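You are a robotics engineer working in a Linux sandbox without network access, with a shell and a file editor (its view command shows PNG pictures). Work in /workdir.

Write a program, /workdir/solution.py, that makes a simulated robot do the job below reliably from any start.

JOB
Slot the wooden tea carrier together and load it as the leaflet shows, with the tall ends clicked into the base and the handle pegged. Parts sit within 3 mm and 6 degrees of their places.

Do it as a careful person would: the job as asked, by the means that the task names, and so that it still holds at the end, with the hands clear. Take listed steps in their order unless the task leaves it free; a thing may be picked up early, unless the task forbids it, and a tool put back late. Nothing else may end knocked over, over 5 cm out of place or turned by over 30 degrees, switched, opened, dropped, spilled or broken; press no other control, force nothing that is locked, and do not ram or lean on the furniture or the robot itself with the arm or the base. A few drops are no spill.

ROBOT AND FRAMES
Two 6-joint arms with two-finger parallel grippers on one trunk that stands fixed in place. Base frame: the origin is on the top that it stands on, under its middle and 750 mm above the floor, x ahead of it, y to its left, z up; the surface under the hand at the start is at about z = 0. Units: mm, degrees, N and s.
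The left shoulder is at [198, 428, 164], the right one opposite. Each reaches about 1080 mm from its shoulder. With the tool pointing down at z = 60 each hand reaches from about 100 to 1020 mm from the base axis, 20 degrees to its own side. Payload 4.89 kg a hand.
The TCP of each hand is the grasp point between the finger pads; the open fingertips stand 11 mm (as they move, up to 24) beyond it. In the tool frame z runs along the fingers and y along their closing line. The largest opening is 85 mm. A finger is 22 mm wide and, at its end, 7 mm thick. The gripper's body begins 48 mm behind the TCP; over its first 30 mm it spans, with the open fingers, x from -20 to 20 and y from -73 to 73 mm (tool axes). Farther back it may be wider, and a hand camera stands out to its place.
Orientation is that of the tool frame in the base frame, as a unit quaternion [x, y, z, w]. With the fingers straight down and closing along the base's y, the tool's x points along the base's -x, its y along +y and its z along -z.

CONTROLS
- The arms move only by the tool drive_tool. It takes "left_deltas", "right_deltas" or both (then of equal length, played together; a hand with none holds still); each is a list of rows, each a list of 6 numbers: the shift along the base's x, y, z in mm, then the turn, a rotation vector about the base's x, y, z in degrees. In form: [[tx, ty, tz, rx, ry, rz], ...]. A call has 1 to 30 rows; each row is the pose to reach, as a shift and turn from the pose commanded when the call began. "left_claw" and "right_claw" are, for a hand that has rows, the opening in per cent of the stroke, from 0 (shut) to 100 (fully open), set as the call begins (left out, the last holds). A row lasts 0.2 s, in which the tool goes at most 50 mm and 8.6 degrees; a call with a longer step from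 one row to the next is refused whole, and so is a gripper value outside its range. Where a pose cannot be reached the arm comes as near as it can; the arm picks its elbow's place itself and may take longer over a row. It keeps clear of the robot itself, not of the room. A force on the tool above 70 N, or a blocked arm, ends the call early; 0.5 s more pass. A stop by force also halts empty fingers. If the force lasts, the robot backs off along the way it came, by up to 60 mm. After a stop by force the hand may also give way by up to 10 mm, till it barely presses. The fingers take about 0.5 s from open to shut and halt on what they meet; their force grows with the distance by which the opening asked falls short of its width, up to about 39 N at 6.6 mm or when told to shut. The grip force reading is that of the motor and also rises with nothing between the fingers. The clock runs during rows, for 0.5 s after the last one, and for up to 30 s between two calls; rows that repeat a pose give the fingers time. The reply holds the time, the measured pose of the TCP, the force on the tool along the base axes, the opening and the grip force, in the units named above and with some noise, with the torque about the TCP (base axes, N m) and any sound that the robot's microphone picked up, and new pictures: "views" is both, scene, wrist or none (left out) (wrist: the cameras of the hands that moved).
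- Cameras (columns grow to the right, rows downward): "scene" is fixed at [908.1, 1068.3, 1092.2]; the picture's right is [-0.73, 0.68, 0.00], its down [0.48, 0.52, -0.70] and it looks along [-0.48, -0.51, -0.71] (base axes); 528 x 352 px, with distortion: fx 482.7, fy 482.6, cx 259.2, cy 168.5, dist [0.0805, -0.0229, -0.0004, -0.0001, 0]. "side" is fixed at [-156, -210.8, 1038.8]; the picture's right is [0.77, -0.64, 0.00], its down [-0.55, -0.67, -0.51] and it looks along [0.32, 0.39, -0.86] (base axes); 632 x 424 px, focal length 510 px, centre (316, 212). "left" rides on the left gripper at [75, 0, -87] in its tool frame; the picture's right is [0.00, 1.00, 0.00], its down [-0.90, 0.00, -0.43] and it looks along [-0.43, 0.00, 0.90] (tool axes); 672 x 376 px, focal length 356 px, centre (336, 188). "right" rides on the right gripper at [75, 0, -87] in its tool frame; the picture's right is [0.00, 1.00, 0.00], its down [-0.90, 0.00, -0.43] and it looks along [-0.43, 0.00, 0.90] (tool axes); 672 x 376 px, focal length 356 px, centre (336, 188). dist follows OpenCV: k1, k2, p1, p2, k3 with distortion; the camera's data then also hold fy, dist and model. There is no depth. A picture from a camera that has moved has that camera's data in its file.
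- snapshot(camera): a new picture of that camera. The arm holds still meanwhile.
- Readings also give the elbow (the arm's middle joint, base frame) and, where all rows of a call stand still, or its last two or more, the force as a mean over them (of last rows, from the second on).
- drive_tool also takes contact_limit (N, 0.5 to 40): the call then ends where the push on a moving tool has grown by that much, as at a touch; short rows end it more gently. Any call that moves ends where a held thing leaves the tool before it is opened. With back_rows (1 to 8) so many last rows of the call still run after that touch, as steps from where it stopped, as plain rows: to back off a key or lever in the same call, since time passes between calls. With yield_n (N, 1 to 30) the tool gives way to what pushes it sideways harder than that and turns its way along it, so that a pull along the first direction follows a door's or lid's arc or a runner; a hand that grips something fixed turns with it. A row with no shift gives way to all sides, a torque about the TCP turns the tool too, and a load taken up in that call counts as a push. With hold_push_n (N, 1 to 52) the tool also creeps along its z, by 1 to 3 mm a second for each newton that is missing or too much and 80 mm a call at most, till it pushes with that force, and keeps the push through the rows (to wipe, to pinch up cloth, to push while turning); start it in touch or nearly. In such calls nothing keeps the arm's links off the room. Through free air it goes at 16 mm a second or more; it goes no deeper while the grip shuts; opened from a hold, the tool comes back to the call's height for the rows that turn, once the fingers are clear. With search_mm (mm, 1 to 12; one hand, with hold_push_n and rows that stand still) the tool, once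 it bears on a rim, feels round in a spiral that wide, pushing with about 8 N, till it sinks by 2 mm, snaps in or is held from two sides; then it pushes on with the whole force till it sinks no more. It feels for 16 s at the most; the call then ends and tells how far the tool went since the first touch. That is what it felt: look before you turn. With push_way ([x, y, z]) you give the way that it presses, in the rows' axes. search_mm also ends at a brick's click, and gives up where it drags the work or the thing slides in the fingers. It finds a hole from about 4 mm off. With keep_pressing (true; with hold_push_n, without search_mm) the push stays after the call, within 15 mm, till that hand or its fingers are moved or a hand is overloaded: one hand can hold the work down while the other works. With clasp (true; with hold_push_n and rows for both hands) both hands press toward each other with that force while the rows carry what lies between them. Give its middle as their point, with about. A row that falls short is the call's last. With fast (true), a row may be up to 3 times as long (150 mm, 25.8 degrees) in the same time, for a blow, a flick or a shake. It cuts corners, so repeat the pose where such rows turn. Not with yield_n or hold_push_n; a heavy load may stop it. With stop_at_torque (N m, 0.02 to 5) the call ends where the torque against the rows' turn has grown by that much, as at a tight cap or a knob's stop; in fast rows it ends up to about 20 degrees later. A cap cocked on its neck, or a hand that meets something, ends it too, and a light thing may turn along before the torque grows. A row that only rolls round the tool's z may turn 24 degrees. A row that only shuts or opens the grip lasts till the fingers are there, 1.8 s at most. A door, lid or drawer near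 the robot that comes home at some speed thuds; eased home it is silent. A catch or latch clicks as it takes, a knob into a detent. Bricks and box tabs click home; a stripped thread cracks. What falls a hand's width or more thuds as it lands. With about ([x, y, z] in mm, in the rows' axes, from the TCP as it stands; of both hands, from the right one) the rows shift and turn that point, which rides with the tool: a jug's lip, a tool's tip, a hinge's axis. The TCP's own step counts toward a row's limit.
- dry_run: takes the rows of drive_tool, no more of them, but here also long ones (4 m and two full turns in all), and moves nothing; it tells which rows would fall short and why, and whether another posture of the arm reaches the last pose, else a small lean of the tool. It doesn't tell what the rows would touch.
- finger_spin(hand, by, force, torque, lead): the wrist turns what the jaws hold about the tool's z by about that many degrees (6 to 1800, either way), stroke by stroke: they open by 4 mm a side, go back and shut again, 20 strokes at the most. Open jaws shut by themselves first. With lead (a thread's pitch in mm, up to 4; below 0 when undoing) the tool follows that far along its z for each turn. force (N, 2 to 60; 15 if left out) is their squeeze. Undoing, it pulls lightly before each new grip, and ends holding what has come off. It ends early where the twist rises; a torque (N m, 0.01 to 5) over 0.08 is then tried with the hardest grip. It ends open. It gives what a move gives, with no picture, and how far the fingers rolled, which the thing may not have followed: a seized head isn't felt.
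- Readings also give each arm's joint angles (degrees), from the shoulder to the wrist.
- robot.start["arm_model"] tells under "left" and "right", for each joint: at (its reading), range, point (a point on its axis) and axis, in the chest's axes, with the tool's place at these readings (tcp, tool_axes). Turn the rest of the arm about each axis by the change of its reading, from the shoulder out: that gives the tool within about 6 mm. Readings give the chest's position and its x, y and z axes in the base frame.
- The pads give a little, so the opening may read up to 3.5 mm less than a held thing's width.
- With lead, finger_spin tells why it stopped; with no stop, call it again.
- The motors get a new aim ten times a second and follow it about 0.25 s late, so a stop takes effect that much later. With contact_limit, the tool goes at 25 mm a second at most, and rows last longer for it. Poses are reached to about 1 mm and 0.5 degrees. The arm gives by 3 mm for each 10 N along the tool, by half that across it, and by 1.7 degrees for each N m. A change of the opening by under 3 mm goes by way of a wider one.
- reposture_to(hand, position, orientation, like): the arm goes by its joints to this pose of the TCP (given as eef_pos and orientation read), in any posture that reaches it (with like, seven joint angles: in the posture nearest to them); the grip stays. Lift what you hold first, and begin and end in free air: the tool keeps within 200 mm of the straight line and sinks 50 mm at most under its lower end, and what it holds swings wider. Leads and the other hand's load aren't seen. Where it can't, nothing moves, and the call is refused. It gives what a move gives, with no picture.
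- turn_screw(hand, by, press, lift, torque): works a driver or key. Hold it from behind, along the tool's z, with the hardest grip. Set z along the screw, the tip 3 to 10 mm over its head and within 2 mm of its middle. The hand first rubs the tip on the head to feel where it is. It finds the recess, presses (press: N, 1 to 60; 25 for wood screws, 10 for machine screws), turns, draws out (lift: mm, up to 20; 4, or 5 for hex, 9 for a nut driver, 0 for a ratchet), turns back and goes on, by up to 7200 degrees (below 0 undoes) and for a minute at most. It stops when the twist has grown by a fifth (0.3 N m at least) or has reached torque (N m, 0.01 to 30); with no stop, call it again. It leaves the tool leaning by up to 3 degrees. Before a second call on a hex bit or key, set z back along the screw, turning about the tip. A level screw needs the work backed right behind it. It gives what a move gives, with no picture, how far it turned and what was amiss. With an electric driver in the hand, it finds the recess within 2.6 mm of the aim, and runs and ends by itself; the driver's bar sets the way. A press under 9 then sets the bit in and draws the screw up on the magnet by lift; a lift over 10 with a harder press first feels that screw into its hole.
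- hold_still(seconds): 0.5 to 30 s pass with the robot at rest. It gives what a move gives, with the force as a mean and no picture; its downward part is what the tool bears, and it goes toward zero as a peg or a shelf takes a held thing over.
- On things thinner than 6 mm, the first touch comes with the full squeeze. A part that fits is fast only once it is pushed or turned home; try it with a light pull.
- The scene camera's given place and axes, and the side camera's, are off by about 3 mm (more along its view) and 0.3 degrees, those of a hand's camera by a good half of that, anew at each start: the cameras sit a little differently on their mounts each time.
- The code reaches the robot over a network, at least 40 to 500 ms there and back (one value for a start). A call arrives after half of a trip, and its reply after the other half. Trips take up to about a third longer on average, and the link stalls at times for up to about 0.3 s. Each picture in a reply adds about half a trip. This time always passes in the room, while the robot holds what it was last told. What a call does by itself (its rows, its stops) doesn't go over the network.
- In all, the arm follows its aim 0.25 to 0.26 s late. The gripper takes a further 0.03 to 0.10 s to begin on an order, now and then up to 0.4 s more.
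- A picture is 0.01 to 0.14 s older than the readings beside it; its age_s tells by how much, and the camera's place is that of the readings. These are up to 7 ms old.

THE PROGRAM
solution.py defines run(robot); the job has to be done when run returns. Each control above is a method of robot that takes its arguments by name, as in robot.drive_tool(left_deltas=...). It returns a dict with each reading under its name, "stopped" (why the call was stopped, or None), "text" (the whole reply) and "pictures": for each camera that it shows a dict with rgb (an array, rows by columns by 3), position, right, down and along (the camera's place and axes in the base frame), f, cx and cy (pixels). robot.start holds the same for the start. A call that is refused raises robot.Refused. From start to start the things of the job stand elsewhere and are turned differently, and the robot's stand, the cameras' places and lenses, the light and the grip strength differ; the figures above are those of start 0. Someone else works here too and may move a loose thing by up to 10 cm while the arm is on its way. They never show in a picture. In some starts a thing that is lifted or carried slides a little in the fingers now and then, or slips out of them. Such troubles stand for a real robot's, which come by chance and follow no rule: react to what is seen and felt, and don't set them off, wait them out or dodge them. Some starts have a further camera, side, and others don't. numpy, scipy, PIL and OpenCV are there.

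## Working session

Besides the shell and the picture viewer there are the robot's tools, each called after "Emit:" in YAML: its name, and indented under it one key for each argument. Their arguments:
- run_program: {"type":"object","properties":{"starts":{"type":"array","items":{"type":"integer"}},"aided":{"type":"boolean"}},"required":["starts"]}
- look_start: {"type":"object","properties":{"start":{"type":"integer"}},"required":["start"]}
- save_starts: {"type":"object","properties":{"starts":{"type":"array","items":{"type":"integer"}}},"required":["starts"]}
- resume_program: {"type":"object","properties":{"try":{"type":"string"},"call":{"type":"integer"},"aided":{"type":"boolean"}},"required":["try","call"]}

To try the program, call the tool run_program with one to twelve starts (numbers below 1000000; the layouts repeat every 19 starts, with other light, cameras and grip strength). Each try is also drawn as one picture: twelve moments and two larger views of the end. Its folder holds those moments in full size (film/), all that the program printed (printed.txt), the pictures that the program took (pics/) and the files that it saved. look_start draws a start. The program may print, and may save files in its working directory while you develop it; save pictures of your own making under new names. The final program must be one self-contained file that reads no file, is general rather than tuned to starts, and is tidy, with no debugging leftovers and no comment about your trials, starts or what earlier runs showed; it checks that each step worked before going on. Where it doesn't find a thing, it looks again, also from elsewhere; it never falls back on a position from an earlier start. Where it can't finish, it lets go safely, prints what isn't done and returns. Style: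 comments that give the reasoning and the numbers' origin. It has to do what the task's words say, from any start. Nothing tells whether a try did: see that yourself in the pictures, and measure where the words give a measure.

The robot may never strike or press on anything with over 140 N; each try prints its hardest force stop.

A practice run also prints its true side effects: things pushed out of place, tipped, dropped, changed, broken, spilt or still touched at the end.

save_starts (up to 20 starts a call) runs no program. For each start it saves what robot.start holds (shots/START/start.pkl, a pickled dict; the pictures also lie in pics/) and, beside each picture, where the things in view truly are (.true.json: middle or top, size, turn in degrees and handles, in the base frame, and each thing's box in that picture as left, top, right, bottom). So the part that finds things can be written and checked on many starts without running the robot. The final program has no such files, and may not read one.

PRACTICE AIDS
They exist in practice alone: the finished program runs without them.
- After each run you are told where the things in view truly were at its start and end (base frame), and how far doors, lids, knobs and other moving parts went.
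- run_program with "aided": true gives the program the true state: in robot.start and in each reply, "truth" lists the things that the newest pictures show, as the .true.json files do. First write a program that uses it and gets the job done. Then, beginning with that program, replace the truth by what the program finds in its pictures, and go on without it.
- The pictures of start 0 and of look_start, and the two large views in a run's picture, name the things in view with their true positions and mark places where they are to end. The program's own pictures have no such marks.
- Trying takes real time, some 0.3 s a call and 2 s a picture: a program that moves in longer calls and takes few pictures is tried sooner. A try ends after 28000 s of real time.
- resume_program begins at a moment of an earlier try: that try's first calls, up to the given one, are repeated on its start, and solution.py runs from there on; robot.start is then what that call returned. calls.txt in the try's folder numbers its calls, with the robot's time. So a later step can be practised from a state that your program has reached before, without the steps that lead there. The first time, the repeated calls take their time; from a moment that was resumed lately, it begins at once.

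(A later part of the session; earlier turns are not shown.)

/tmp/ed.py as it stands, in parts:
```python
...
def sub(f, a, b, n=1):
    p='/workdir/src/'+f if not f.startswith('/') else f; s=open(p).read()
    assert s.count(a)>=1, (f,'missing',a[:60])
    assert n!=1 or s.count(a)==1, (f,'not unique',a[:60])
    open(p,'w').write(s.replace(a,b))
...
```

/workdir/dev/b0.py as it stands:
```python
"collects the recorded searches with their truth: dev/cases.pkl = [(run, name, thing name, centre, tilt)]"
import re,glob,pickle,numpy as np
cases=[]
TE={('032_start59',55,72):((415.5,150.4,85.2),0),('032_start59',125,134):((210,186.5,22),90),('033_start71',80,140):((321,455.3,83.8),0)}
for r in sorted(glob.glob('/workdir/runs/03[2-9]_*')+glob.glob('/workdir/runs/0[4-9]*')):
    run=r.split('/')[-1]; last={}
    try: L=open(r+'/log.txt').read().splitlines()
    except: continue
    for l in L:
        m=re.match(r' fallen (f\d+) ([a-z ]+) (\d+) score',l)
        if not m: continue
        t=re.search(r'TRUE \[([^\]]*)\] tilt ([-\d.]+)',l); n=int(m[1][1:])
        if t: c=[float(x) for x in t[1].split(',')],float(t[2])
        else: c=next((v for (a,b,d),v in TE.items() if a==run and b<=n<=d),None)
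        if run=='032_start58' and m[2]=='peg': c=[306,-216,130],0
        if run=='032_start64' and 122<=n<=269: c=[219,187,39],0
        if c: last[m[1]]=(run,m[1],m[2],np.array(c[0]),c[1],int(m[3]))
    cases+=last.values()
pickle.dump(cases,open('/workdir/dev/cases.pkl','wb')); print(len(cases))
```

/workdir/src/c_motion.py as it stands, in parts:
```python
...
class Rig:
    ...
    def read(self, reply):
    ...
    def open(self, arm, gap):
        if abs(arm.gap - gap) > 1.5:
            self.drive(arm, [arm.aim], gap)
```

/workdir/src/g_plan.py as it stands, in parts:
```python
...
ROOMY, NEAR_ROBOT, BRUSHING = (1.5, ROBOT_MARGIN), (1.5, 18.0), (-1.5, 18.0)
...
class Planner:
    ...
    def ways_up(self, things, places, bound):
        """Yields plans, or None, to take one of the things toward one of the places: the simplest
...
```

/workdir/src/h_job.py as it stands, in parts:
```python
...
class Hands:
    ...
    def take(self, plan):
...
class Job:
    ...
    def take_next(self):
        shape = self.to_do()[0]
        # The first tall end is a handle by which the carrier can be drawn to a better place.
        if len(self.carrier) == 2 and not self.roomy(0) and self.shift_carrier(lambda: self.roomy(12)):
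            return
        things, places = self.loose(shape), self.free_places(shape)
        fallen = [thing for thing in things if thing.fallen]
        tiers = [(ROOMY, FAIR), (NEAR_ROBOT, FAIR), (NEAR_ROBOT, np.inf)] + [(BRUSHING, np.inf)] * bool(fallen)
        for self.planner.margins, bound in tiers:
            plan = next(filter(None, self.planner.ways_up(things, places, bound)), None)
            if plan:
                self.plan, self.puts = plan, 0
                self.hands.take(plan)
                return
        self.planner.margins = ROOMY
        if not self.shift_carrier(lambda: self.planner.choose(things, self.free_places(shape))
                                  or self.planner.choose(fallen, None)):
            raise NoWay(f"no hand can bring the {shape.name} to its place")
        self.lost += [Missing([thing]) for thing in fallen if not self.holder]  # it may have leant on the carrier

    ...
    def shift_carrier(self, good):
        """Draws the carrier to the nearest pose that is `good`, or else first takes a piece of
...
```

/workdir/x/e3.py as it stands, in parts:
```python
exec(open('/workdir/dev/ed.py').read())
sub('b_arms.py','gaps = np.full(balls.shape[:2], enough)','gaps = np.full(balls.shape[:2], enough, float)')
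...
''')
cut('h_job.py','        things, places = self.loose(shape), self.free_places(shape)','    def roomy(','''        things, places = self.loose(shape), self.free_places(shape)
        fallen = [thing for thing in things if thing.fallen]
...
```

```bash
cd /workdir; cat src/c_motion.py
```

```text
# ---------------------------------------------------------------------------------------------
# Moving
# ---------------------------------------------------------------------------------------------

ROW_SHIFT, ROW_TURN = 45.0, 8.0  # a little under what a row may do
TRAVEL_MARGIN = 20.0   # to things, for fast moves: these cut corners by some 10 mm
ROBOT_MARGIN = 26.0    # the robot's own guard stops the arm at about 20 mm by this model
OVER_ALL = 165.0       # above the tallest thing that somebody may move (a tall end, 142)
TUCKED = -20, 55, 35, 90, 0  # the joints after the first: the hand 640 high, 220 from the column
TABLE_X = -90.0, 680.0  # a load stays over this part of the table, in case it slips

# Where the arms do not go: the chairs behind the table and the wall beyond it.
KEEP_OUT = [Thing(Shape("chairs", [block(-900, -260, -1200, 1200, -300, 200)]), np.eye(4)),
            Thing(Shape("wall", [block(860, 1200, -1500, 1500, -300, 1500)]), np.eye(4)),
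            Thing(MAST, np.eye(4))]
GROUND = Thing(Shape("table", [block(-130, 700, -900, 900, -30, 0)]), np.eye(4))


def sweep(poses, shift=12.0, turn=4.0):
    """Poses close enough together to check the straight runs between the given ones."""
    out = [poses[0]]
    for start, end in zip(poses, poses[1:]):
        step = delta(start, end)
        count = int(np.ceil(max(norm(step[:3]) / shift, norm(step[3:]) / turn, 1)))
        out += [between(start, end, (i + 1) / count) for i in range(count)]
    return np.array(out)


def camera_pose(picture):
    T = np.eye(4)
    T[:3] = np.array([picture[key] for key in ("right", "down", "along", "position")]).T
    T[:3, :3] = Rotation.from_matrix(T[:3, :3]).as_matrix()
    return T


def eased(length):
    """Shares of a run that is `length` full rows long; it starts and ends with short rows."""
    count = int(np.ceil(length + min(1.6, 3 * length) + 1e-6))
    steps = np.minimum(0.25 + 0.4 * np.minimum(np.arange(count), np.arange(count)[::-1]), 1)
    while steps.sum() < length:
        steps = np.insert(steps, len(steps) // 2, 1.0)
    return np.cumsum(steps) / steps.sum()


class Run:
    """Straight runs of the tool close to things, with the opening and the load that it has.

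    `gripped` may touch the fingers, and `bearing` may touch the load. The margins are those to
    things and to the robot itself.
    """

    def __init__(self, poses, gap, load=None, gripped=(), bearing=(), margin=2.0, guard=ROBOT_MARGIN):
        self.poses, self.gap, self.load = poses, gap, load
        self.gripped, self.bearing, self.margin, self.guard = gripped, bearing, margin, guard


class Rig:
    """The two arms among the things on the table."""

    def __init__(self, robot):
        self.robot, start = robot, robot.start
        chest = np.array(start["chest position"])
        self.arms = [Arm(name, start["arm_model"][name], chest) for name in ("left", "right")]
        self.things = []
        self.clicks = 0  # the catches that were heard to take, less those heard to let go
        self.random = np.random.default_rng(0)
        self.read(start)
        for arm in self.arms:
            arm.aim = arm.tool
            arm.lens = inv(arm.tool) @ camera_pose(start["pictures"][arm.name])

    def other(self, arm):
        return self.arms[arm is self.arms[0]]

    def listen(self, reply):
        for line in reply.get("text", "").splitlines():
            if line.startswith("heard"):
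                self.clicks += line.count("snap") - line.count("pop")
        return reply

    def read(self, reply):
        for arm in self.arms:
            arm.tool = np.eye(4)
            arm.tool[:3, :3] = Rotation.from_quat(reply[arm.name + "_orientation"]).as_matrix()
            arm.tool[:3, 3] = reply[arm.name + "_eef_pos"] + arm.level * Z
            arm.q = np.delete(reply[arm.name + "_joint angles"], 2)
            arm.gap = min(reply[arm.name + "_finger_gap"], OPEN)
            arm.force = np.array(reply[arm.name + "_force"])
            arm.torque = np.array(reply[arm.name + "_wrist_torque"])
            if arm.held:
                arm.held.pose = arm.tool @ arm.grip
        return reply

    # --- room ---

    def slack(self, arm, q, run=None, partner=None):
        """For rows of angles, the clearance beyond what is needed; below 0 they are not free.

        Without a run, the hand is as it is now and needs room to travel. `partner` gives
        the other arm's balls where it is not to be taken as it stands.
        """
        run = run or Run(None, arm.gap, arm.load, margin=TRAVEL_MARGIN)
        other = self.other(arm)
        (column, upper, fore, wrist), tools = arm.link_balls(q)
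        hand, load = arm.carried_balls(tools, run.gap, run.load)
        links, end = np.concatenate([upper, fore, wrist], 1), np.concatenate([hand, load], 1)
        trunk = np.concatenate([column, upper], 1)
        things = [thing for thing in self.things if thing not in (arm.held, other.held)]
        partner = other.all_balls(other.q) if partner is None else partner
        bounds = [thing for thing in KEEP_OUT if thing not in run.bearing]
        gaps = [gaps_to(things, links) - 8,
                gaps_to([t for t in things if t not in run.gripped], hand) - run.margin,
                gaps_to([t for t in things if t not in (*run.gripped, *run.bearing)], load)
                - run.margin,
                gaps_to(KEEP_OUT, links) - 24,
                np.minimum(gaps_to(KEEP_OUT, hand), gaps_to(bounds, load)) - run.margin - 5,
                gaps_between(hand, trunk) - run.guard,
                gaps_between(np.concatenate([fore, wrist], 1), column) - run.guard,
                gaps_between(end, fore) - 10,
                gaps_between(np.concatenate([links, hand], 1), partner) - run.guard,
                np.minimum(gaps_between(load, trunk), gaps_between(load, partner)) - run.margin - 5,
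                (links[..., 2] - links[..., 3]).min(1) - 20,
                (hand[..., 2] - hand[..., 3]).min(1) - min(run.margin, 10) + 1]
        if run.load:
            middle = (tools @ run.load[1])[:, 0] @ np.r_[run.load[0].middle, 1]
            gaps += [middle - TABLE_X[0], TABLE_X[1] - middle]
            if not run.bearing:
                gaps.append((load[..., 2] - load[..., 3]).min(1) - run.margin)
        return np.min(gaps, 0)

    def least_slack(self, arm):
        """A plan that was free for a thing on the table has to hold when it sits a little
        differently in the hand; the last part of its way is made by feel."""
        return -4.0 if arm.held else 0.0

    def room_for(self, arm, runs, partner=None):
        """The least slack along the runs, or the first found to be too little; -inf where the arm
        cannot follow them."""
        angles = [arm.solve(sweep(run.poses)) for run in runs]
        if any(np.isnan(q).any() or np.abs(np.diff(q, axis=0)).max(initial=0) > 40 for q in angles):
            return -np.inf
        least = np.inf
        for run, q in zip(runs, angles):
            for part in (q[-1:], q[:-1]):  # the end is the likeliest to be tight
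                if len(part) and least >= self.least_slack(arm):
                    least = min(least, self.slack(arm, part, run, partner).min())
        return least

    @contextlib.contextmanager
    def imagining(self, without=(), besides=()):
        """Plans for a while as if some things were gone, or others there."""
        things = self.things
        self.things = [thing for thing in things if thing not in without] + list(besides)
        try:
            yield
        finally:
            self.things = things

    def touching(self, thing):
        """A thing and those that it stands on or leans against, as nearly as they can be seen."""
        return [other for other in self.things + KEEP_OUT if gaps_to([other], thing.balls[None])[0] < 4 + 3 * thing.fallen]

    def post(self, arm):
        """The balls of an arm that stay where they are however it moves."""
        return arm.link_balls(arm.q)[0][0][0]

    # --- planning ---

    def free(self, arm, path, allowance):
        """Whether a path of straight legs in joint space is free."""
        for start, end in zip(path, path[1:]):
            q = beads(start, end, 3.0)
            for part in (q[1::5], np.delete(q, np.s_[1::5], 0)):
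                if not len(part):
                    continue
                # An end that is itself tight may be left or neared, but not made tighter.
                allowed = np.min([np.where(norm(part - at) < 25, spare, 0) for at, spare in allowance], 0)
                if (self.slack(arm, part) < allowed).any():
                    return False
        return True

    def route(self, arm, goal, wander):
        """Joint angles from here to the goal: straight, else up and over, else with the swing of
        the first joint apart, else by wandering."""
        start = arm.q
        allowance = [(q, min(self.slack(arm, q)[0] - 2, 0)) for q in (start, goal)]
        if self.free(arm, [start, goal], allowance):
            return [start, goal]
        ends = arm.tools(np.array([start, goal]))
        detours = [arm.solve([moved(T, max(height - T[2, 3], 0) * Z) for T in ends])
                   for height in (300, 380, 460, 540)]
        detours += [[np.r_[start[0], goal[1:]]], [np.r_[goal[0], start[1:]]]]
        for detour in detours:
            path = [start, *detour, goal]
            if not np.isnan(detour).any() and self.free(arm, path, allowance):
                return path
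        trees = [[start]], [[goal]]  # each entry is a path from the tree's root
        for turn in range(wander):
            heading, out = np.radians(self.random.uniform(-180, 180)), self.random.uniform(250, 700)
            spot = arm.hub + out * np.array([np.cos(heading), np.sin(heading), 0])
            q = arm.solve(tool_at(*spot[:2], self.random.uniform(250, 600),
                                  self.random.uniform(-180, 180)))[0]
            if np.isnan(q[0]) or self.slack(arm, q)[0] < 0:
                continue
            reached = []
            for tree in trees:
                near = sorted(tree, key=lambda path: norm(path[-1] - q))[:3]
                path = next((p for p in near if self.free(arm, [p[-1], q], allowance)), None)
                if path:
                    tree.append(path + [q])
                    reached.append(path)
            if len(reached) == 2:
                return reached[0] + [q] + reached[1][::-1]
        return None

    def rests(self, arm):
        """Joint angles in which the idle arm can wait, the nearest first."""
        swings = sorted(range(-160, 161, 16), key=lambda swing: abs(swing - arm.q[0]))
        return [np.r_[swing, TUCKED] for swing in swings]

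    def clear_of(self, arm, runs):
        """A test of whether the other arm, at given angles, leaves this one room for the runs."""
        angles = np.vstack([arm.solve(sweep(run.poses, 30, 10)) for run in runs])
        body = arm.bare_balls(angles, max(run.gap for run in runs))
        loads = [arm.carried_balls(sweep(run.poses, 30, 10), run.gap, run.load)[1] for run in runs]

        def clear(q):
            partner = self.other(arm).all_balls(q)
            return (gaps_between(body, partner).min() > runs[0].guard + 2
                    and all(gaps_between(load, partner).min() > 9 for load in loads))

        return clear

    def rests_for(self, arm, runs):
        """Yields the other arm's rests that leave this one room for the runs."""
        other, clear = self.other(arm), self.clear_of(arm, runs)
        for q in self.rests(other):
            if clear(q) and self.slack(other, q, partner=self.post(arm))[0] >= 0:
                yield q

    def way_to(self, arm, goal, rests, wander):
        """(arm, path) for the other arm to one of its rests, and for this one to the goal."""
        other = self.other(arm)
        here = other.q
        for rest in rests:
            if rest is here or self.slack(other, rest)[0] >= 0:
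                aside = [here] if rest is here else self.route(other, rest, wander // 4)
                if aside:
                    other.q = rest
                    path = self.route(arm, goal, wander)
                    other.q = here
                    if path:
                        return [(other, aside), (arm, path)]
                wander //= 2
        return None

    def travel(self, arm, target, runs=(), alone=False):
        """Takes the hand through free air to a pose. Unless it is to move alone, the other arm
        is tucked away where it leaves room for the way there and for the runs that follow."""
        goal, here = arm.solve(target)[0], arm.q
        runs = runs or [Run([target], arm.gap, arm.load)]
        if self.room_for(arm, runs, None if alone else self.post(self.other(arm))) < self.least_slack(arm):
            raise NoWay(f"no room for the {arm.name} hand at {target[:3, 3].round()}")
        rests = [self.other(arm).q] if alone else list(self.rests_for(arm, runs))
        # An arm that stands in the other's way steps aside first: low if it has a load to keep.
        low = (-10, 95, 85, 90, here[5]) if arm.held else TUCKED
        steps = [] if alone else [np.r_[here[0] + swing, low] for swing in (0, -30, 30, -60, 60)]
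        for step, wander in [(here, 0), *((q, 0) for q in steps), (here, 120)]:
            if step is here or abs(step[0]) < 160 and self.slack(arm, step)[0] >= 0:
                aside = [here] if step is here else self.route(arm, step, 0)
                arm.q = step
                paths = aside and self.way_to(arm, goal, rests, wander)
                arm.q = here
                if paths:
                    for mover, path in [(arm, aside), *paths]:
                        self.follow(mover, path)
                    return
        raise NoWay(f"no free way for the {arm.name} hand to {target[:3, 3].round()}")

    # --- driving ---

    def drive(self, arm, poses, opening=None, **options):
        """One call of drive_tool through the poses. Returns its reply."""
        options[arm.name + "_deltas"] = [delta(arm.aim, T).tolist() for T in poses]
        if opening is not None:
            options[arm.name + "_claw"] = float(np.clip(100 * opening / OPEN, 0, 100))
        passed = [hand.held.middle for hand in self.arms if hand.held]
        try:
            reply = self.read(self.listen(self.robot.drive_tool(**options)))
        except self.robot.Refused as refusal:
            raise NoWay(f"the robot refused a move: {refusal}") from refusal
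        # Rows count from the pose last commanded. After a stop that is where the tool stands.
        arm.aim = poses[-1]
        if reply["stopped"] or "hold_push_n" in options or "out of reach" in reply["text"]:
            arm.aim = arm.tool
        for hand in self.arms:
            if hand.held and (hand.gap < 0.6 * hand.held_width or "left the tool" in str(reply["stopped"])):
                thing, hand.held = hand.held, None
                thing.fallen = True
                raise Missing([thing], f"the {thing.name} slipped out of the {hand.name} hand", passed)
        if "left the tool" in str(reply["stopped"]):  # the late word of a loss that was already felt
            return self.drive(arm, poses, opening, **options)
        if "out of reach" in reply["text"] and not reply["stopped"] and norm(delta(poses[-1], arm.tool)) > 3:
            raise NoWay(f"the {arm.name} hand fell short of {poses[-1][:3, 3].round()}")
        return reply

    def drive_all(self, arm, poses):
        """Drives through free air; anything that stops the hand there is a trouble."""
        turn = sum(norm(delta(a, b)[3:]) for a, b in zip([arm.aim, *poses], poses))
        most = 30 if turn < 170 else 21  # a rotation vector stands for half a turn at most
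        for part in np.array_split(np.array(poses), int(np.ceil(len(poses) / most))):
            reply = self.drive(arm, part)
            if reply["stopped"]:
                raise Trouble(f"the {arm.name} hand was stopped on its way: {reply['stopped']}")

    def follow(self, arm, path):
        poses = []
        for start, end in zip(path, path[1:]):
            if np.abs(end - start).max() < 0.6:
                continue
            tools = arm.tools(np.linspace(start, end, 40))
            steps = np.array([delta(a, b) for a, b in zip(tools, tools[1:])])
            rows = np.r_[0, np.cumsum(np.max([norm(steps[:, :3]) / ROW_SHIFT, norm(steps[:, 3:]) / ROW_TURN,
                                              np.full(39, np.abs(end - start).max() / 39 / 14)], 0))]
            shares = np.interp(eased(rows[-1]) * rows[-1], rows, np.linspace(0, 1, 40))
            poses += list(arm.tools(start + shares[:, None] * (end - start)))
        passed = [arm.aim, *poses]
        try:
            if poses:
                self.drive_all(arm, poses)
        except NoWay:  # where the guard has stopped an arm, it refuses nearly all but the way back
            reached = np.argmin([norm(delta(T, arm.tool)) for T in poses])
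            self.drive_all(arm, sweep([arm.tool, *passed[reached::-1][:3]], 30, 6)[1:])
            raise

    def line(self, arm, *targets, speed=ROW_SHIFT):
        """Straight moves through free air, with rows of `speed` mm at most."""
        poses = []
        for start, end in zip([arm.aim, *targets], targets):
            step = delta(start, end)
            length = max(norm(step[:3]) / speed, norm(step[3:]) / ROW_TURN, 0.01)
            poses += [between(start, end, share) for share in eased(length)]
        self.drive_all(arm, poses)

    def feel(self, arm, target, limit, step=4.0):
        """A slow straight move that ends at a touch of `limit` N. Returns whether it did."""
        move = delta(arm.aim, target)
        count = int(np.clip(np.ceil(max(norm(move[:3]) / step, norm(move[3:]) / 1.5)), 1, 30))
        rows = [between(arm.aim, target, (i + 1) / count) for i in range(count)]
        return bool(self.drive(arm, rows, contact_limit=limit)["stopped"])

    def settle(self, arm, target, point=(0, 0, 0), within=0.5):
        """Corrects the aim until a point that rides on the tool reads right. The joints stick
        and slip by about 0.7 mm, so three corrections do all that can be done."""
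        for _ in range(3):
            off = apply(target, point) - apply(arm.tool, point)
            turn = delta(arm.tool, target)[3:]
            if norm(off) < within and norm(turn) < 0.3:
                break
            aim = target @ inv(arm.tool) @ arm.aim
            self.drive(arm, [*sweep([arm.aim, aim], 8, 3)[1:], aim])

    def open(self, arm, gap):
        if abs(arm.gap - gap) > 1.5:
            self.drive(arm, [arm.aim], gap)
```

```bash
cd /workdir; sleep 420; cat /tmp/kall.txt | cut -c1-250
```

```text
1 30s calls 277 rows 1749 pics 102 tal:l tal:l cro:l cro:l cen:r sid:r sid:r han:r peg:r peg:r15 cup:r15 cup:r15 cup:r15 cup:r15 sug:r15 cre:r lid:l
0 33s calls 279 rows 1889 pics 102 tal:l tal:l cro:l cro:l cen:r sid:r sid:r han:l peg:l peg:r15 cup:r15 cup:r15 cup:r cup:r sug:r15 cre:l lid:l30
2 34s calls 281 rows 1993 pics 102 tal:r tal:l cro:l cro:l cen:r sid:r sid:r han:l15 peg:l peg:r15 cup:r15 cup:r cup:r15 cup:l15 sug:l15 cre:r lid:r
3 34s calls 283 rows 1897 pics 102 tal:r tal:l cro:l cro:l cen:r sid:r sid:r han:l peg:l peg:r cup:r15 cup:r15 cup:r cup:r sug:r15 cre:r lid:r
4 34s calls 278 rows 1857 pics 102 tal:r tal:l cro:l cro:l cen:r sid:r sid:r han:l peg:l peg:l cup:r cup:r15 cup:r15 cup:r15 sug:r15 cre:l lid:r
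5 31s calls 276 rows 1720 pics 102 tal:l tal:l cro:l cro:l cen:r sid:r sid:r han:l peg:r peg:r cup:l15 cup:l15 cup:l15 cup:l15 sug:l15 cre:r lid:r
6 33s calls 279 rows 1862 pics 102 tal:l tal:l cro:l cro:l cen:r sid:r sid:r han:l peg:l peg:l cup:l15 cup:l15 cup:l15 cup:l sug:r15 cre:l30 lid:r
7 33s calls 280 rows 1871 pics 102 tal:l tal:l cro:l cro:l cen:r sid:r sid:r han:l peg:l peg:l cup:r15 cup:r cup:r cup:r sug:r15 cre:l lid:r
8 44s calls 307 rows 2169 pics 109 tal:l cre:l30>T tal:l>[ 50. -87.   0.] tal:l cro:l cro:l cen:l sid:r sid:r15 han:l peg:l45 peg:l15 cup:r15 cup:r15 cup:r15 cup:l sug:r15 cre:r lid:r
10 35s calls 280 rows 1869 pics 102 tal:l tal:l cro:l cro:l cen:r sid:r sid:r han:l peg:l peg:l cup:l15 cup:r15 cup:r cup:r sug:r15 cre:l lid:l45
9 83s calls 293 rows 2209 pics 102 tal:r tal:l cro:l cro:l cen:r sid:r sid:r han:l <<Trouble: no free way for the left hand to [-127.  126.  190.].>> peg:r peg:l cup:r15 cup:r15 cup:r15 cup:r sug:r15 cre:r lid:r
11 34s calls 288 rows 1936 pics 105 tal:r tal:r>[-86.  34. -40.] tal:l cro:l cro:l cen:r sid:r sid:r han:l peg:l peg:l45 cup:l15 cup:l15 cup:l cup:r sug:r15 cre:l lid:r
12 32s calls 281 rows 1939 pics 102 tal:l tal:l cro:l cro:l cen:r sid:r sid:r han:l peg:l peg:r15 cup:r15 cup:r15 cup:r cup:r sug:r15 cre:r lid:r15
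14 40s calls 286 rows 2058 pics 102 tal:r tal:l cro:l cro:l cen:r sid:r sid:r han:l peg:r peg:r30 cup:l15 cup:r15 cup:r15 cup:l15 sug:l15 cre:l lid:l
13 56s calls 298 rows 2229 pics 105 tal:l tal:l>[-20. -27. -12.] tal:l cro:l cro:l cen:r sid:r sid:r han:l peg:r peg:r45 cup:l15 cup:l15 cup:l cup:l15 sug:l15 cre:l15 lid:l
15 32s calls 281 rows 1859 pics 102 tal:l tal:l cro:l cro:l cen:r sid:r sid:r han:l peg:l peg:r cup:r15 cup:r15 cup:r cup:r15 sug:r15 cre:r15 lid:l
16 33s calls 295 rows 2066 pics 105 tal:l tal:l>[15. -0.  0.] tal:l15 cro:r cro:l15 cen:l sid:l sid:r han:l peg:l peg:r cup:r15 cup:r15 cup:r cup:l15 sug:l15 cre:r lid:l15
17 44s calls 298 rows 2052 pics 106 tal:l tal:l cro:l cro:l cen:r sid:r sid:r han:r15 peg:r peg:r cup:r15 cup:r15 cup:r15 cup:l15 sug:r45>T sug:r15 cre:r15 lid:l
18 36s calls 287 rows 1959 pics 102 tal:r tal:l cro:l cro:l cen:r sid:r sid:r han:l peg:l peg:r cup:r15 cup:r15 cup:r cup:r sug:r15 cre:r lid:r
```

```bash
cd /workdir; python3 - <<'E'
exec(open('/workdir/dev/ed.py').read())
sub('h_job.py','''            plan = next(filter(None, self.planner.ways_up(things, places, bound)), None)
            if plan:
                self.plan, self.puts = plan, 0
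                self.hands.take(plan)
                return
        self.planner.margins = ROOMY
        if not self.shift_carrier(''','''            plan = next(filter(None, self.planner.ways_up(things, places, bound)), None)
            if plan:
                break
        self.planner.margins = ROOMY
        if plan:
            self.plan, self.puts = plan, 0
            self.hands.take(plan)
            return
        if not self.shift_carrier(''')
E
./build.sh; time python3 dev/b0.py | tail -2; time python3 dev/b2.py creamer | tail -70
```

```text
3071 solution.py
239
34:81f770 crea BAD 0.57 [-2. -2. -4.] tilt 105/111
34:85f908 crea OK 0.56 [ 1. -0. -0.] tilt 94/95
34:85f917 crea OK 0.57 [-1. -4. -1.] tilt 84/95
34:85f939 crea OK 0.71 [0. 0. 1.] tilt 96/95
34:85f949 crea OK 0.65 [-0.  0.  1.] tilt 95/95
34:85f971 crea OK 0.71 [ 0.  1. -0.] tilt 95/95
34:85f980 crea OK 0.63 [-0.  1.  1.] tilt 96/95
ok 6 of 7 cpu 6.4 scores of ok [0.56 0.57 0.64]
real	0m0.132s
user	0m0.199s
sys	0m0.012s

real	0m26.172s
user	0m46.877s
sys	0m1.189s
```

```bash
cd /workdir; time python3 dev/b2.py | tail -20; cat dev/log.py | head -80; cat dev/drop2.py
```

```text
34:80f55 end BAD 0.56 [  -2. -121.   -1.] tilt 0/0
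34:80f282 rail BAD 0.54 [-9. 31. 11.] tilt 0/0
34:80f774 peg BAD 0.34 [ 3.  6. -4.] tilt 8/30
34:80f820 peg BAD 0.25 [ -39.  206. -129.] tilt 51/30
34:80f830 peg BAD 0.17 [-38.  41. -95.] tilt 2/30
34:80f841 peg BAD 0.10 [ -9. -19. -70.] tilt 16/30
34:80f845 peg BAD 0.06 [-94.  -9. -60.] tilt 178/30
34:80f895 peg BAD 0.13 [  36.  135. -129.] tilt 26/30
34:81f428 peg BAD 0.27 [-32.  49. -71.] tilt 11/0
34:81f770 crea BAD 0.57 [-2. -2. -4.] tilt 105/111
34:82f211 boar BAD 0.82 [-1.  1. -0.] tilt 90/100
34:83f318 rail BAD 0.60 [ -0. -11. -14.] tilt 1/0
34:85f589 cup BAD 0.31 [174. -93. 193.] tilt 115/31
34:85f598 cup BAD 0.13 [-11.   0.  -8.] tilt 3/31
34:85f617 cup BAD 0.16 [-16. -26. -16.] tilt 84/29
34:86f652 cup BAD 0.31 [  8.   0. -20.] tilt 78/82
34:87f468 peg BAD 0.10 [  82.   27. -134.] tilt 33/0
34:87f546 peg BAD 0.31 [-31.  15. -40.] tilt 8/0
34:88f583 cup BAD 0.71 [4. 2. 2.] tilt 1/6
ok 143 of 168 cpu 6.3 scores of ok [0.32 0.52 0.73]


# ---- development log (not part of the final program) ----
import pickle, time, base64, zlib, io, traceback, builtins
np.set_printoptions(precision=1, suppress=True, linewidth=200)
LOG = None
def log(*a):
    global LOG
    LOG = LOG or open('log.txt', 'a')
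    builtins.print(*a, file=LOG, flush=True)
def print(*a):
    log('>>', *a)
    if a[0].startswith('Giving up'): log(traceback.format_exc())
    if 'is in its place' not in a[0] and SAID.get(a[0][:40], 0) < 2: builtins.print(f'#{Counting.it.n}', a[0][:110])
    SAID[a[0][:40]] = SAID.get(a[0][:40], 0) + 1
SAID = {}
def pp(T): return np.r_[T[:3,3],Rotation.from_matrix(T[:3,:3]).as_euler('ZYX',degrees=True)].round(1)
class Counting:
    def __init__(s, robot, n=0): s.r, s.n, s.start, s.Refused, s.seen = robot, n, robot.start, robot.Refused, {}; Counting.it = s; s.t0 = time.time(); s.truths = {}
    def __getattr__(s, name):
        f = getattr(s.r, name)
        def call(**k):
            out = f(**k); s.n += 1; s.last = out
            if name != 'snapshot':
                a = 'left' if 'left_deltas' in k else 'right'
                extra = [l for l in out['text'].splitlines() if ':' not in l[:24] or l.startswith(('heard', 'stopped', 'note'))]
                log(f'   #{s.n} t{out["time_s"]:.0f}', a[0], len(k[a + '_deltas']), {q: v for q, v in k.items() if 'deltas' not in q} or '', np.array(out[a + '_eef_pos']), 'F', np.array(out[a + '_force']), 'gap', out[a + '_finger_gap'], *extra)
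            else:
                log(f'   #{s.n} snap', k['camera'])
                if out.get('truth'): s.truths[s.n] = out['truth']; pickle.dump(out['truth'], open(f'truth_{s.n}.pkl', 'wb'))
            return out
        return call
def _named():
    g = {k: v for k, v in globals().items() if isinstance(v, (type, Shape, Thing)) and getattr(v, '__module__', None) == Thing.__module__}
    return g
def save_state(job):
    ids = {id(v): k for k, v in _named().items()}; ids[id(job.rig.robot)] = 'ROBOT'
    class P(pickle.Pickler):
        def persistent_id(s, o): return ids.get(id(o))
    pics = {k: {q: v for q, v in p.items() if q != 'rgb'} for k, p in job.rig.robot.start['pictures'].items()}
    with open(f'state_{job.rig.robot.n}.pkl', 'wb') as f: P(f).dump((job, pics))
def load_state(robot, data):
    g = dict(_named(), ROBOT=robot)
    class U(pickle.Unpickler):
        def persistent_load(s, k): return g[k]
    job, pics = U(io.BytesIO(data)).load()
    robot.start = dict(robot.start, pictures={k: dict(p, rgb=np.zeros((376, 672, 3), np.uint8)) for k, p in pics.items()})
    return job
def shot(view, members, things, name, s=2):
    im = cv2.resize(view.rgb[:, :, ::-1], None, fx=s, fy=s, interpolation=cv2.INTER_CUBIC)
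    P, _, _ = edges_in(view, list(members), things)
    for p in (view.project(P) + .5) * s - .5: cv2.circle(im, tuple(np.round(p * 8).astype(int)), 6, (0, 255, 0), -1, cv2.LINE_AA, 3)
    cv2.imwrite(name + '.jpg', im[::-1, ::-1])
def wrapped(cls, name):
    def deco(g):
        f = getattr(cls, name); setattr(cls, name, lambda *a, **k: g(f, *a, **k))
    return deco
@wrapped(Job, 'step')
def _(f, s):
    Counting.it.job = s; save_state(s); log(f'== step at #{s.rig.robot.n} real {time.time() - s.rig.robot.t0:.0f}s cpu {time.process_time():.0f}s'); return f(s)
@wrapped(Hands, 'grasp')
def _(f, s, plan, r):
    log('GRASP', plan.thing.name, pp(plan.thing.pose), plan.arm.name, 'grip', pp(plan.grip.tool), *(('to', plan.place.host.name, pp(plan.place.at), 'drop', plan.place.drop) if plan.place else ['rough']))
    h = f(s, plan, r); log(' grasped at', pp(plan.thing.pose), 'hold off', untwist(h @ plan.grip.tool)); return h
def dump(name, obj):
    ids = {id(v): k for k, v in _named().items()}; ids[id(Counting.it)] = 'ROBOT'
    class P(pickle.Pickler):
        def persistent_id(s, o): return ids.get(id(o))
    with open(name + '.pkl', 'wb') as f: P(f).dump(obj)
View.__getstate__ = lambda s: {k: v for k, v in s.__dict__.items() if k not in ('rgb', 'light', 'field')}
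def _copy_view(s): v = object.__new__(View); v.__dict__.update(s.__dict__); return v
View.__copy__ = _copy_view
@wrapped(Eyes, 'look')
def _(f, s, arm):
    v = f(s, arm); v.call = s.rig.robot.n; v.position = np.array(s.rig.robot.last['pictures'][arm.name]['position']); return v
def truth_line(thing, views):
    "true offset of a thing from the base, beside the believed one"
    ts = [t for v in views for t in Counting.it.truths.get(v.call, ())]
    base = [t for t in ts if t['name'] == 'grooved base']; b = [t for t in Counting.it.job.rig.things if t.shape is BASE][0]
    ts = [t for t in ts if thing.name.split()[-1] in t['name'].split()[1:] and norm(np.array(t['centre']) - thing.middle) < 30]

# ---- practice only: the whole job, in which some parts are dropped once ----
DROPPED, COUNT, DROPS, GONE = set(), {}, [], []
def print(*a):
    log('>>', *a)
    if a[0].startswith('Giving up'): log(traceback.format_exc())
    if a[0].startswith(('ABANDON', 'Giving', 'Not done', 'The carrier is as')): builtins.print(f'#{Counting.it.n}', a[0][:110])
@wrapped(Rig, 'drive')
def _(f, s, arm, poses, opening=None, **o):
    t = arm.held
    if t and t not in DROPPED and t.shape in DROPS and opening is None and t.group[0].shape is not BASE:
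        left = COUNT.setdefault(t, int(DICE.integers(3, 45)))
        COUNT[t] -= len(poses)
        if o: DROPPED.add(t)
        elif COUNT[t] <= 0:
            DROPPED.add(t); DROPS.remove(t.shape)
            if left > 0: f(s, arm, poses[:left])
            log('DROP', t.name, t.middle)
            s.robot.drive_tool(**{arm.name + '_deltas': [[0] * 6] * 3, arm.name + '_claw': min(100, (arm.gap + 25) / .85)})
            f(s, arm, [arm.aim] * 4, 0)
            log('STILL HELD'); return f(s, arm, [arm.aim])
    return f(s, arm, poses, opening, **o)
@wrapped(Job, 'loose')
def _(f, s, shape): return [t for t in f(s, shape) if t not in GONE]
@wrapped(Job, 'work')
def _(f, s):
    global DICE, PATIENCE
    PATIENCE = 6
    DICE = np.random.default_rng(int(s.rig.robot.start['pictures']['left']['rgb'].sum()))
    s.eyes.survey(); Eyes.survey = lambda s: None
    DROPS[:] = [ORDER[k] for k in DICE.permutation(len(ORDER))[:NDROPS]]
    for _ in range(4):
        try: return f(s)
        except Exception as e:
            log(traceback.format_exc()); print(f'ABANDON {e}')
            if not s.to_do(): return
            shape = s.to_do()[0]; ORDER.remove(shape)
            GONE.extend(t for t in DROPPED if t not in s.carrier); s.lost.clear()
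            if s.holder: s.finish()
            if s.holder or shape in (POT,): return
            if shape in (TALL_END, BAR): ORDER[:] = [o for o in ORDER if o not in (BAR, PEG)]; Job.roomy = lambda s, spare: True
NDROPS = 7
real	9m6.703s
user	17m39.626s
sys	0m15.535s
```

```bash
cd /workdir; cat dev/b5.py | head -50; sed -n 80,140p dev/log.py
```

```text
"b5.py [patch.py]: survey scores of racks and creamer, and the creamer's error in the carrier and in the hand"
exec(open('/workdir/dev/off.py').read())
import multiprocessing as mp
cv2.setNumThreads(1)
for a in sys.argv[1:]:
    if a.endswith('.py'): exec(open(a).read())
def surv(n):
    run=f'036_start{n}'; rig,views=views_of(run,last=60); views=[views[k] for k in sorted(views)][:7]
    things=KEEP_OUT+[find_leaflet(views)]; out=[]
    for kit in KITS[:3]+KITS[5:7]+KITS[8:9]:
        s=sightings(views,things,kit)
        if kit.shape in (END_RACK,RAIL_RACK,CREAMER): out+=[0,0] if not s else [s[0][0], max([c for c,g in s if norm(g[0].middle-s[0][1][0].middle)>20 or (kit.period==360 and g is not s[0][1] and abs(wrap(yaw_of(g[0].pose)-yaw_of(s[0][1][0].pose)))>90)],default=0)]
        for c,g in s[:kit.number]: things+=g
    return out
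def err(f):
    run,name=f.split('/')[-2],f.split('/')[-1][:-4]; job,thing,views=undump(run,name)
    ts=[t for v in views for t in (truth_at(run,v.call) if os.path.exists(f'/workdir/runs/{run}/truth_{v.call}.pkl') else [])]
    c=[t for t in ts if 'creamer' in t['name']]; b=[t for t in ts if t['name']=='grooved base']
    if not c or not b: return None
    e=job.error_of(thing,views); base=job.carrier[0]
    d=(apply(thing.pose,(0,0,37))-base.middle)-(np.array(c[-1]['centre'])-b[-1]['centre'])
    return [*(thing.pose[:3,:3].T@d)[:2],wrap(yaw_of(thing.pose)-yaw_of(base.pose)-90-(c[-1]['yaw']-b[-1]['yaw']),180),support(views,[thing],job.rig.things),e is None]
with mp.Pool(2) as p:
    if 'err' not in sys.argv:
        S=np.array(p.map(surv,range(89,101),1)); "all" in sys.argv and print(S); print('best   end, rail, creamer min/mean',S[:,::2].min(0),S[:,::2].mean(0),'second max',S[:,1::2].max(0),'least lead',(S[:,::2]-S[:,1::2]).min(0))
    E=np.array([e for e in p.map(err,sorted(glob.glob('/workdir/runs/03[34]*/c*_cre.pkl')),1) if e])
    print(len(E),'mean',E.mean(0),'sd',E.std(0),'max',np.abs(E).max(0),'min sup',E[:,3].min())
    ts = [t for t in ts if thing.name.split()[-1] in t['name'].split()[1:] and norm(np.array(t['centre']) - thing.middle) < 30]
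    if not ts or not base: return ''
    t = min(ts, key=lambda t: norm(np.array(t['centre']) - thing.middle))
    R = pose(yaw=yaw_of(b.pose))[:3, :3]
    true = R.T @ (np.array(t['centre']) - base[-1]['centre']); mine = R.T @ (thing.middle - b.middle)
    return f"TRUE {true} tilt {t['tilt']} yaw {wrap(t['yaw'] - base[-1]['yaw'], 180):.0f} mine-true {mine - true} tilt {tilt_of(thing.pose):.1f}"
@wrapped(Hands, 'measure')
def _(f, s, plan, views, **k):
    dump(f'm{s.rig.robot.n}', (s, plan, views, k))
    g, h = plan.arm.grip, plan.place.host.pose; f(s, plan, views, **k); T = s.rig.things
    log(f' measured m{s.rig.robot.n}', plan.thing.name, len(views), 'slip', untwist(plan.arm.grip @ inv(g)), 'host', untwist(inv(h) @ plan.place.host.pose)[[0, 1, 2, 5]], 'sup', np.array([100 * support([v], [plan.thing], T) for v in views]).astype(int), 'goal', pp(inv(plan.goal) @ plan.thing.pose), truth_line(plan.thing, views))
    for k, v in enumerate(views): shot(v, plan.place.host.group + [plan.thing], T, f'm{s.rig.robot.n}_{k}')
for _name in ('lower', 'slide', 'peg'):
    @wrapped(Hands, _name)
    def _(f, s, plan, _name=_name):
        ok = f(s, plan); log(' ', _name, ok, pp(inv(plan.goal) @ plan.thing.pose)); return ok
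@wrapped(Hands, 'peg_top')
def _(f, s, plan):
    h = f(s, plan); log(' peg top', round(h, 1)); return h
@wrapped(Job, 'error_of')
def _(f, s, thing, views):
    dump(f'c{s.rig.robot.n}_{thing.name[:3]}', (s, thing, views))
    e = f(s, thing, views)
    log(f' error c{s.rig.robot.n}', thing.name, len(views), None if e is None else round(e, 2), pp(inv(s.carrier[0].pose @ s.places[thing]) @ thing.pose)[:4], 'sup', round(support(views, [thing], s.rig.things), 2), truth_line(thing, views))
    for k, v in enumerate(views): shot(v, s.carrier, s.rig.things, f'c{s.rig.robot.n}_{k}')
    return e
@wrapped(Job, 'mend')
def _(f, s, thing):
    print(f'mend {thing.name} {s.errors.get(thing, 0):.2f}'); f(s, thing)
@wrapped(Eyes, 'confirm')
def _(f, s, group, views, *a):
    b = group[0].pose; ok = f(s, group, views, *a)
    log(' confirm', group[0].name, ok, untwist(inv(b) @ group[0].pose)[[0, 1, 5]], round(support(views, group, s.rig.things), 2)); return ok
def truth_near(thing, views):
    ts = [t for v in views for t in Counting.it.truths.get(v.call, ()) if thing.name.split()[-1] in t['name'].split()[1:] and 'rack' not in t['name']]
    t = min(ts, key=lambda t: norm(np.array(t['centre']) - thing.middle) - 300 * (t['tilt'] > 8), default=None)
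    return t and f"TRUE {t['centre']} tilt {t['tilt']} yaw {t['yaw']} mine-true {thing.middle - t['centre']}"
_fit_fallen = fit_fallen
def fit_fallen(views, thing, things, region, hints, random):
    name = f'f{Counting.it.n}'; dump(name, (thing, things, views, region)); pickle.dump(hints, open(name + "h.pkl", "wb")); t0 = time.process_time()
    score = _fit_fallen(views, thing, things, region, hints, random)
    log(' fallen', name, thing.name, len(views), f'score {score:.2f} cpu {time.process_time() - t0:.0f}', thing.middle, f'tilt {tilt_of(thing.pose):.0f}', truth_near(thing, views))
    for k, v in enumerate(views[:3]): shot(v, [thing], things, f'{name}_{k}')
    return score
@wrapped(Hands, 'hand_over')
def _(f, s, give, take):
    log('HANDOVER', give.thing.name, pp(give.goal), 'taker grip', pp(take.grip.tool)); f(s, give, take)
@wrapped(Eyes, 'survey')
def _(f, s):
    f(s)
    for t in s.rig.things:
        if t is t.group[0]: log(' found', t.name, pp(t.pose))
    for a in s.rig.arms: log(' eye', a.name, untwist(a.eye), round(a.level, 1))
_run = run
def run(robot):
    if 'BLOB' in globals():
        robot = Counting(robot, CALL); job = load_state(robot, zlib.decompress(base64.b64decode(BLOB))); job.rig.read(robot.start)
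        Eyes.survey = lambda s: None
        globals()['Job'] = lambda robot: job
    else:
        robot = Counting(robot)
```

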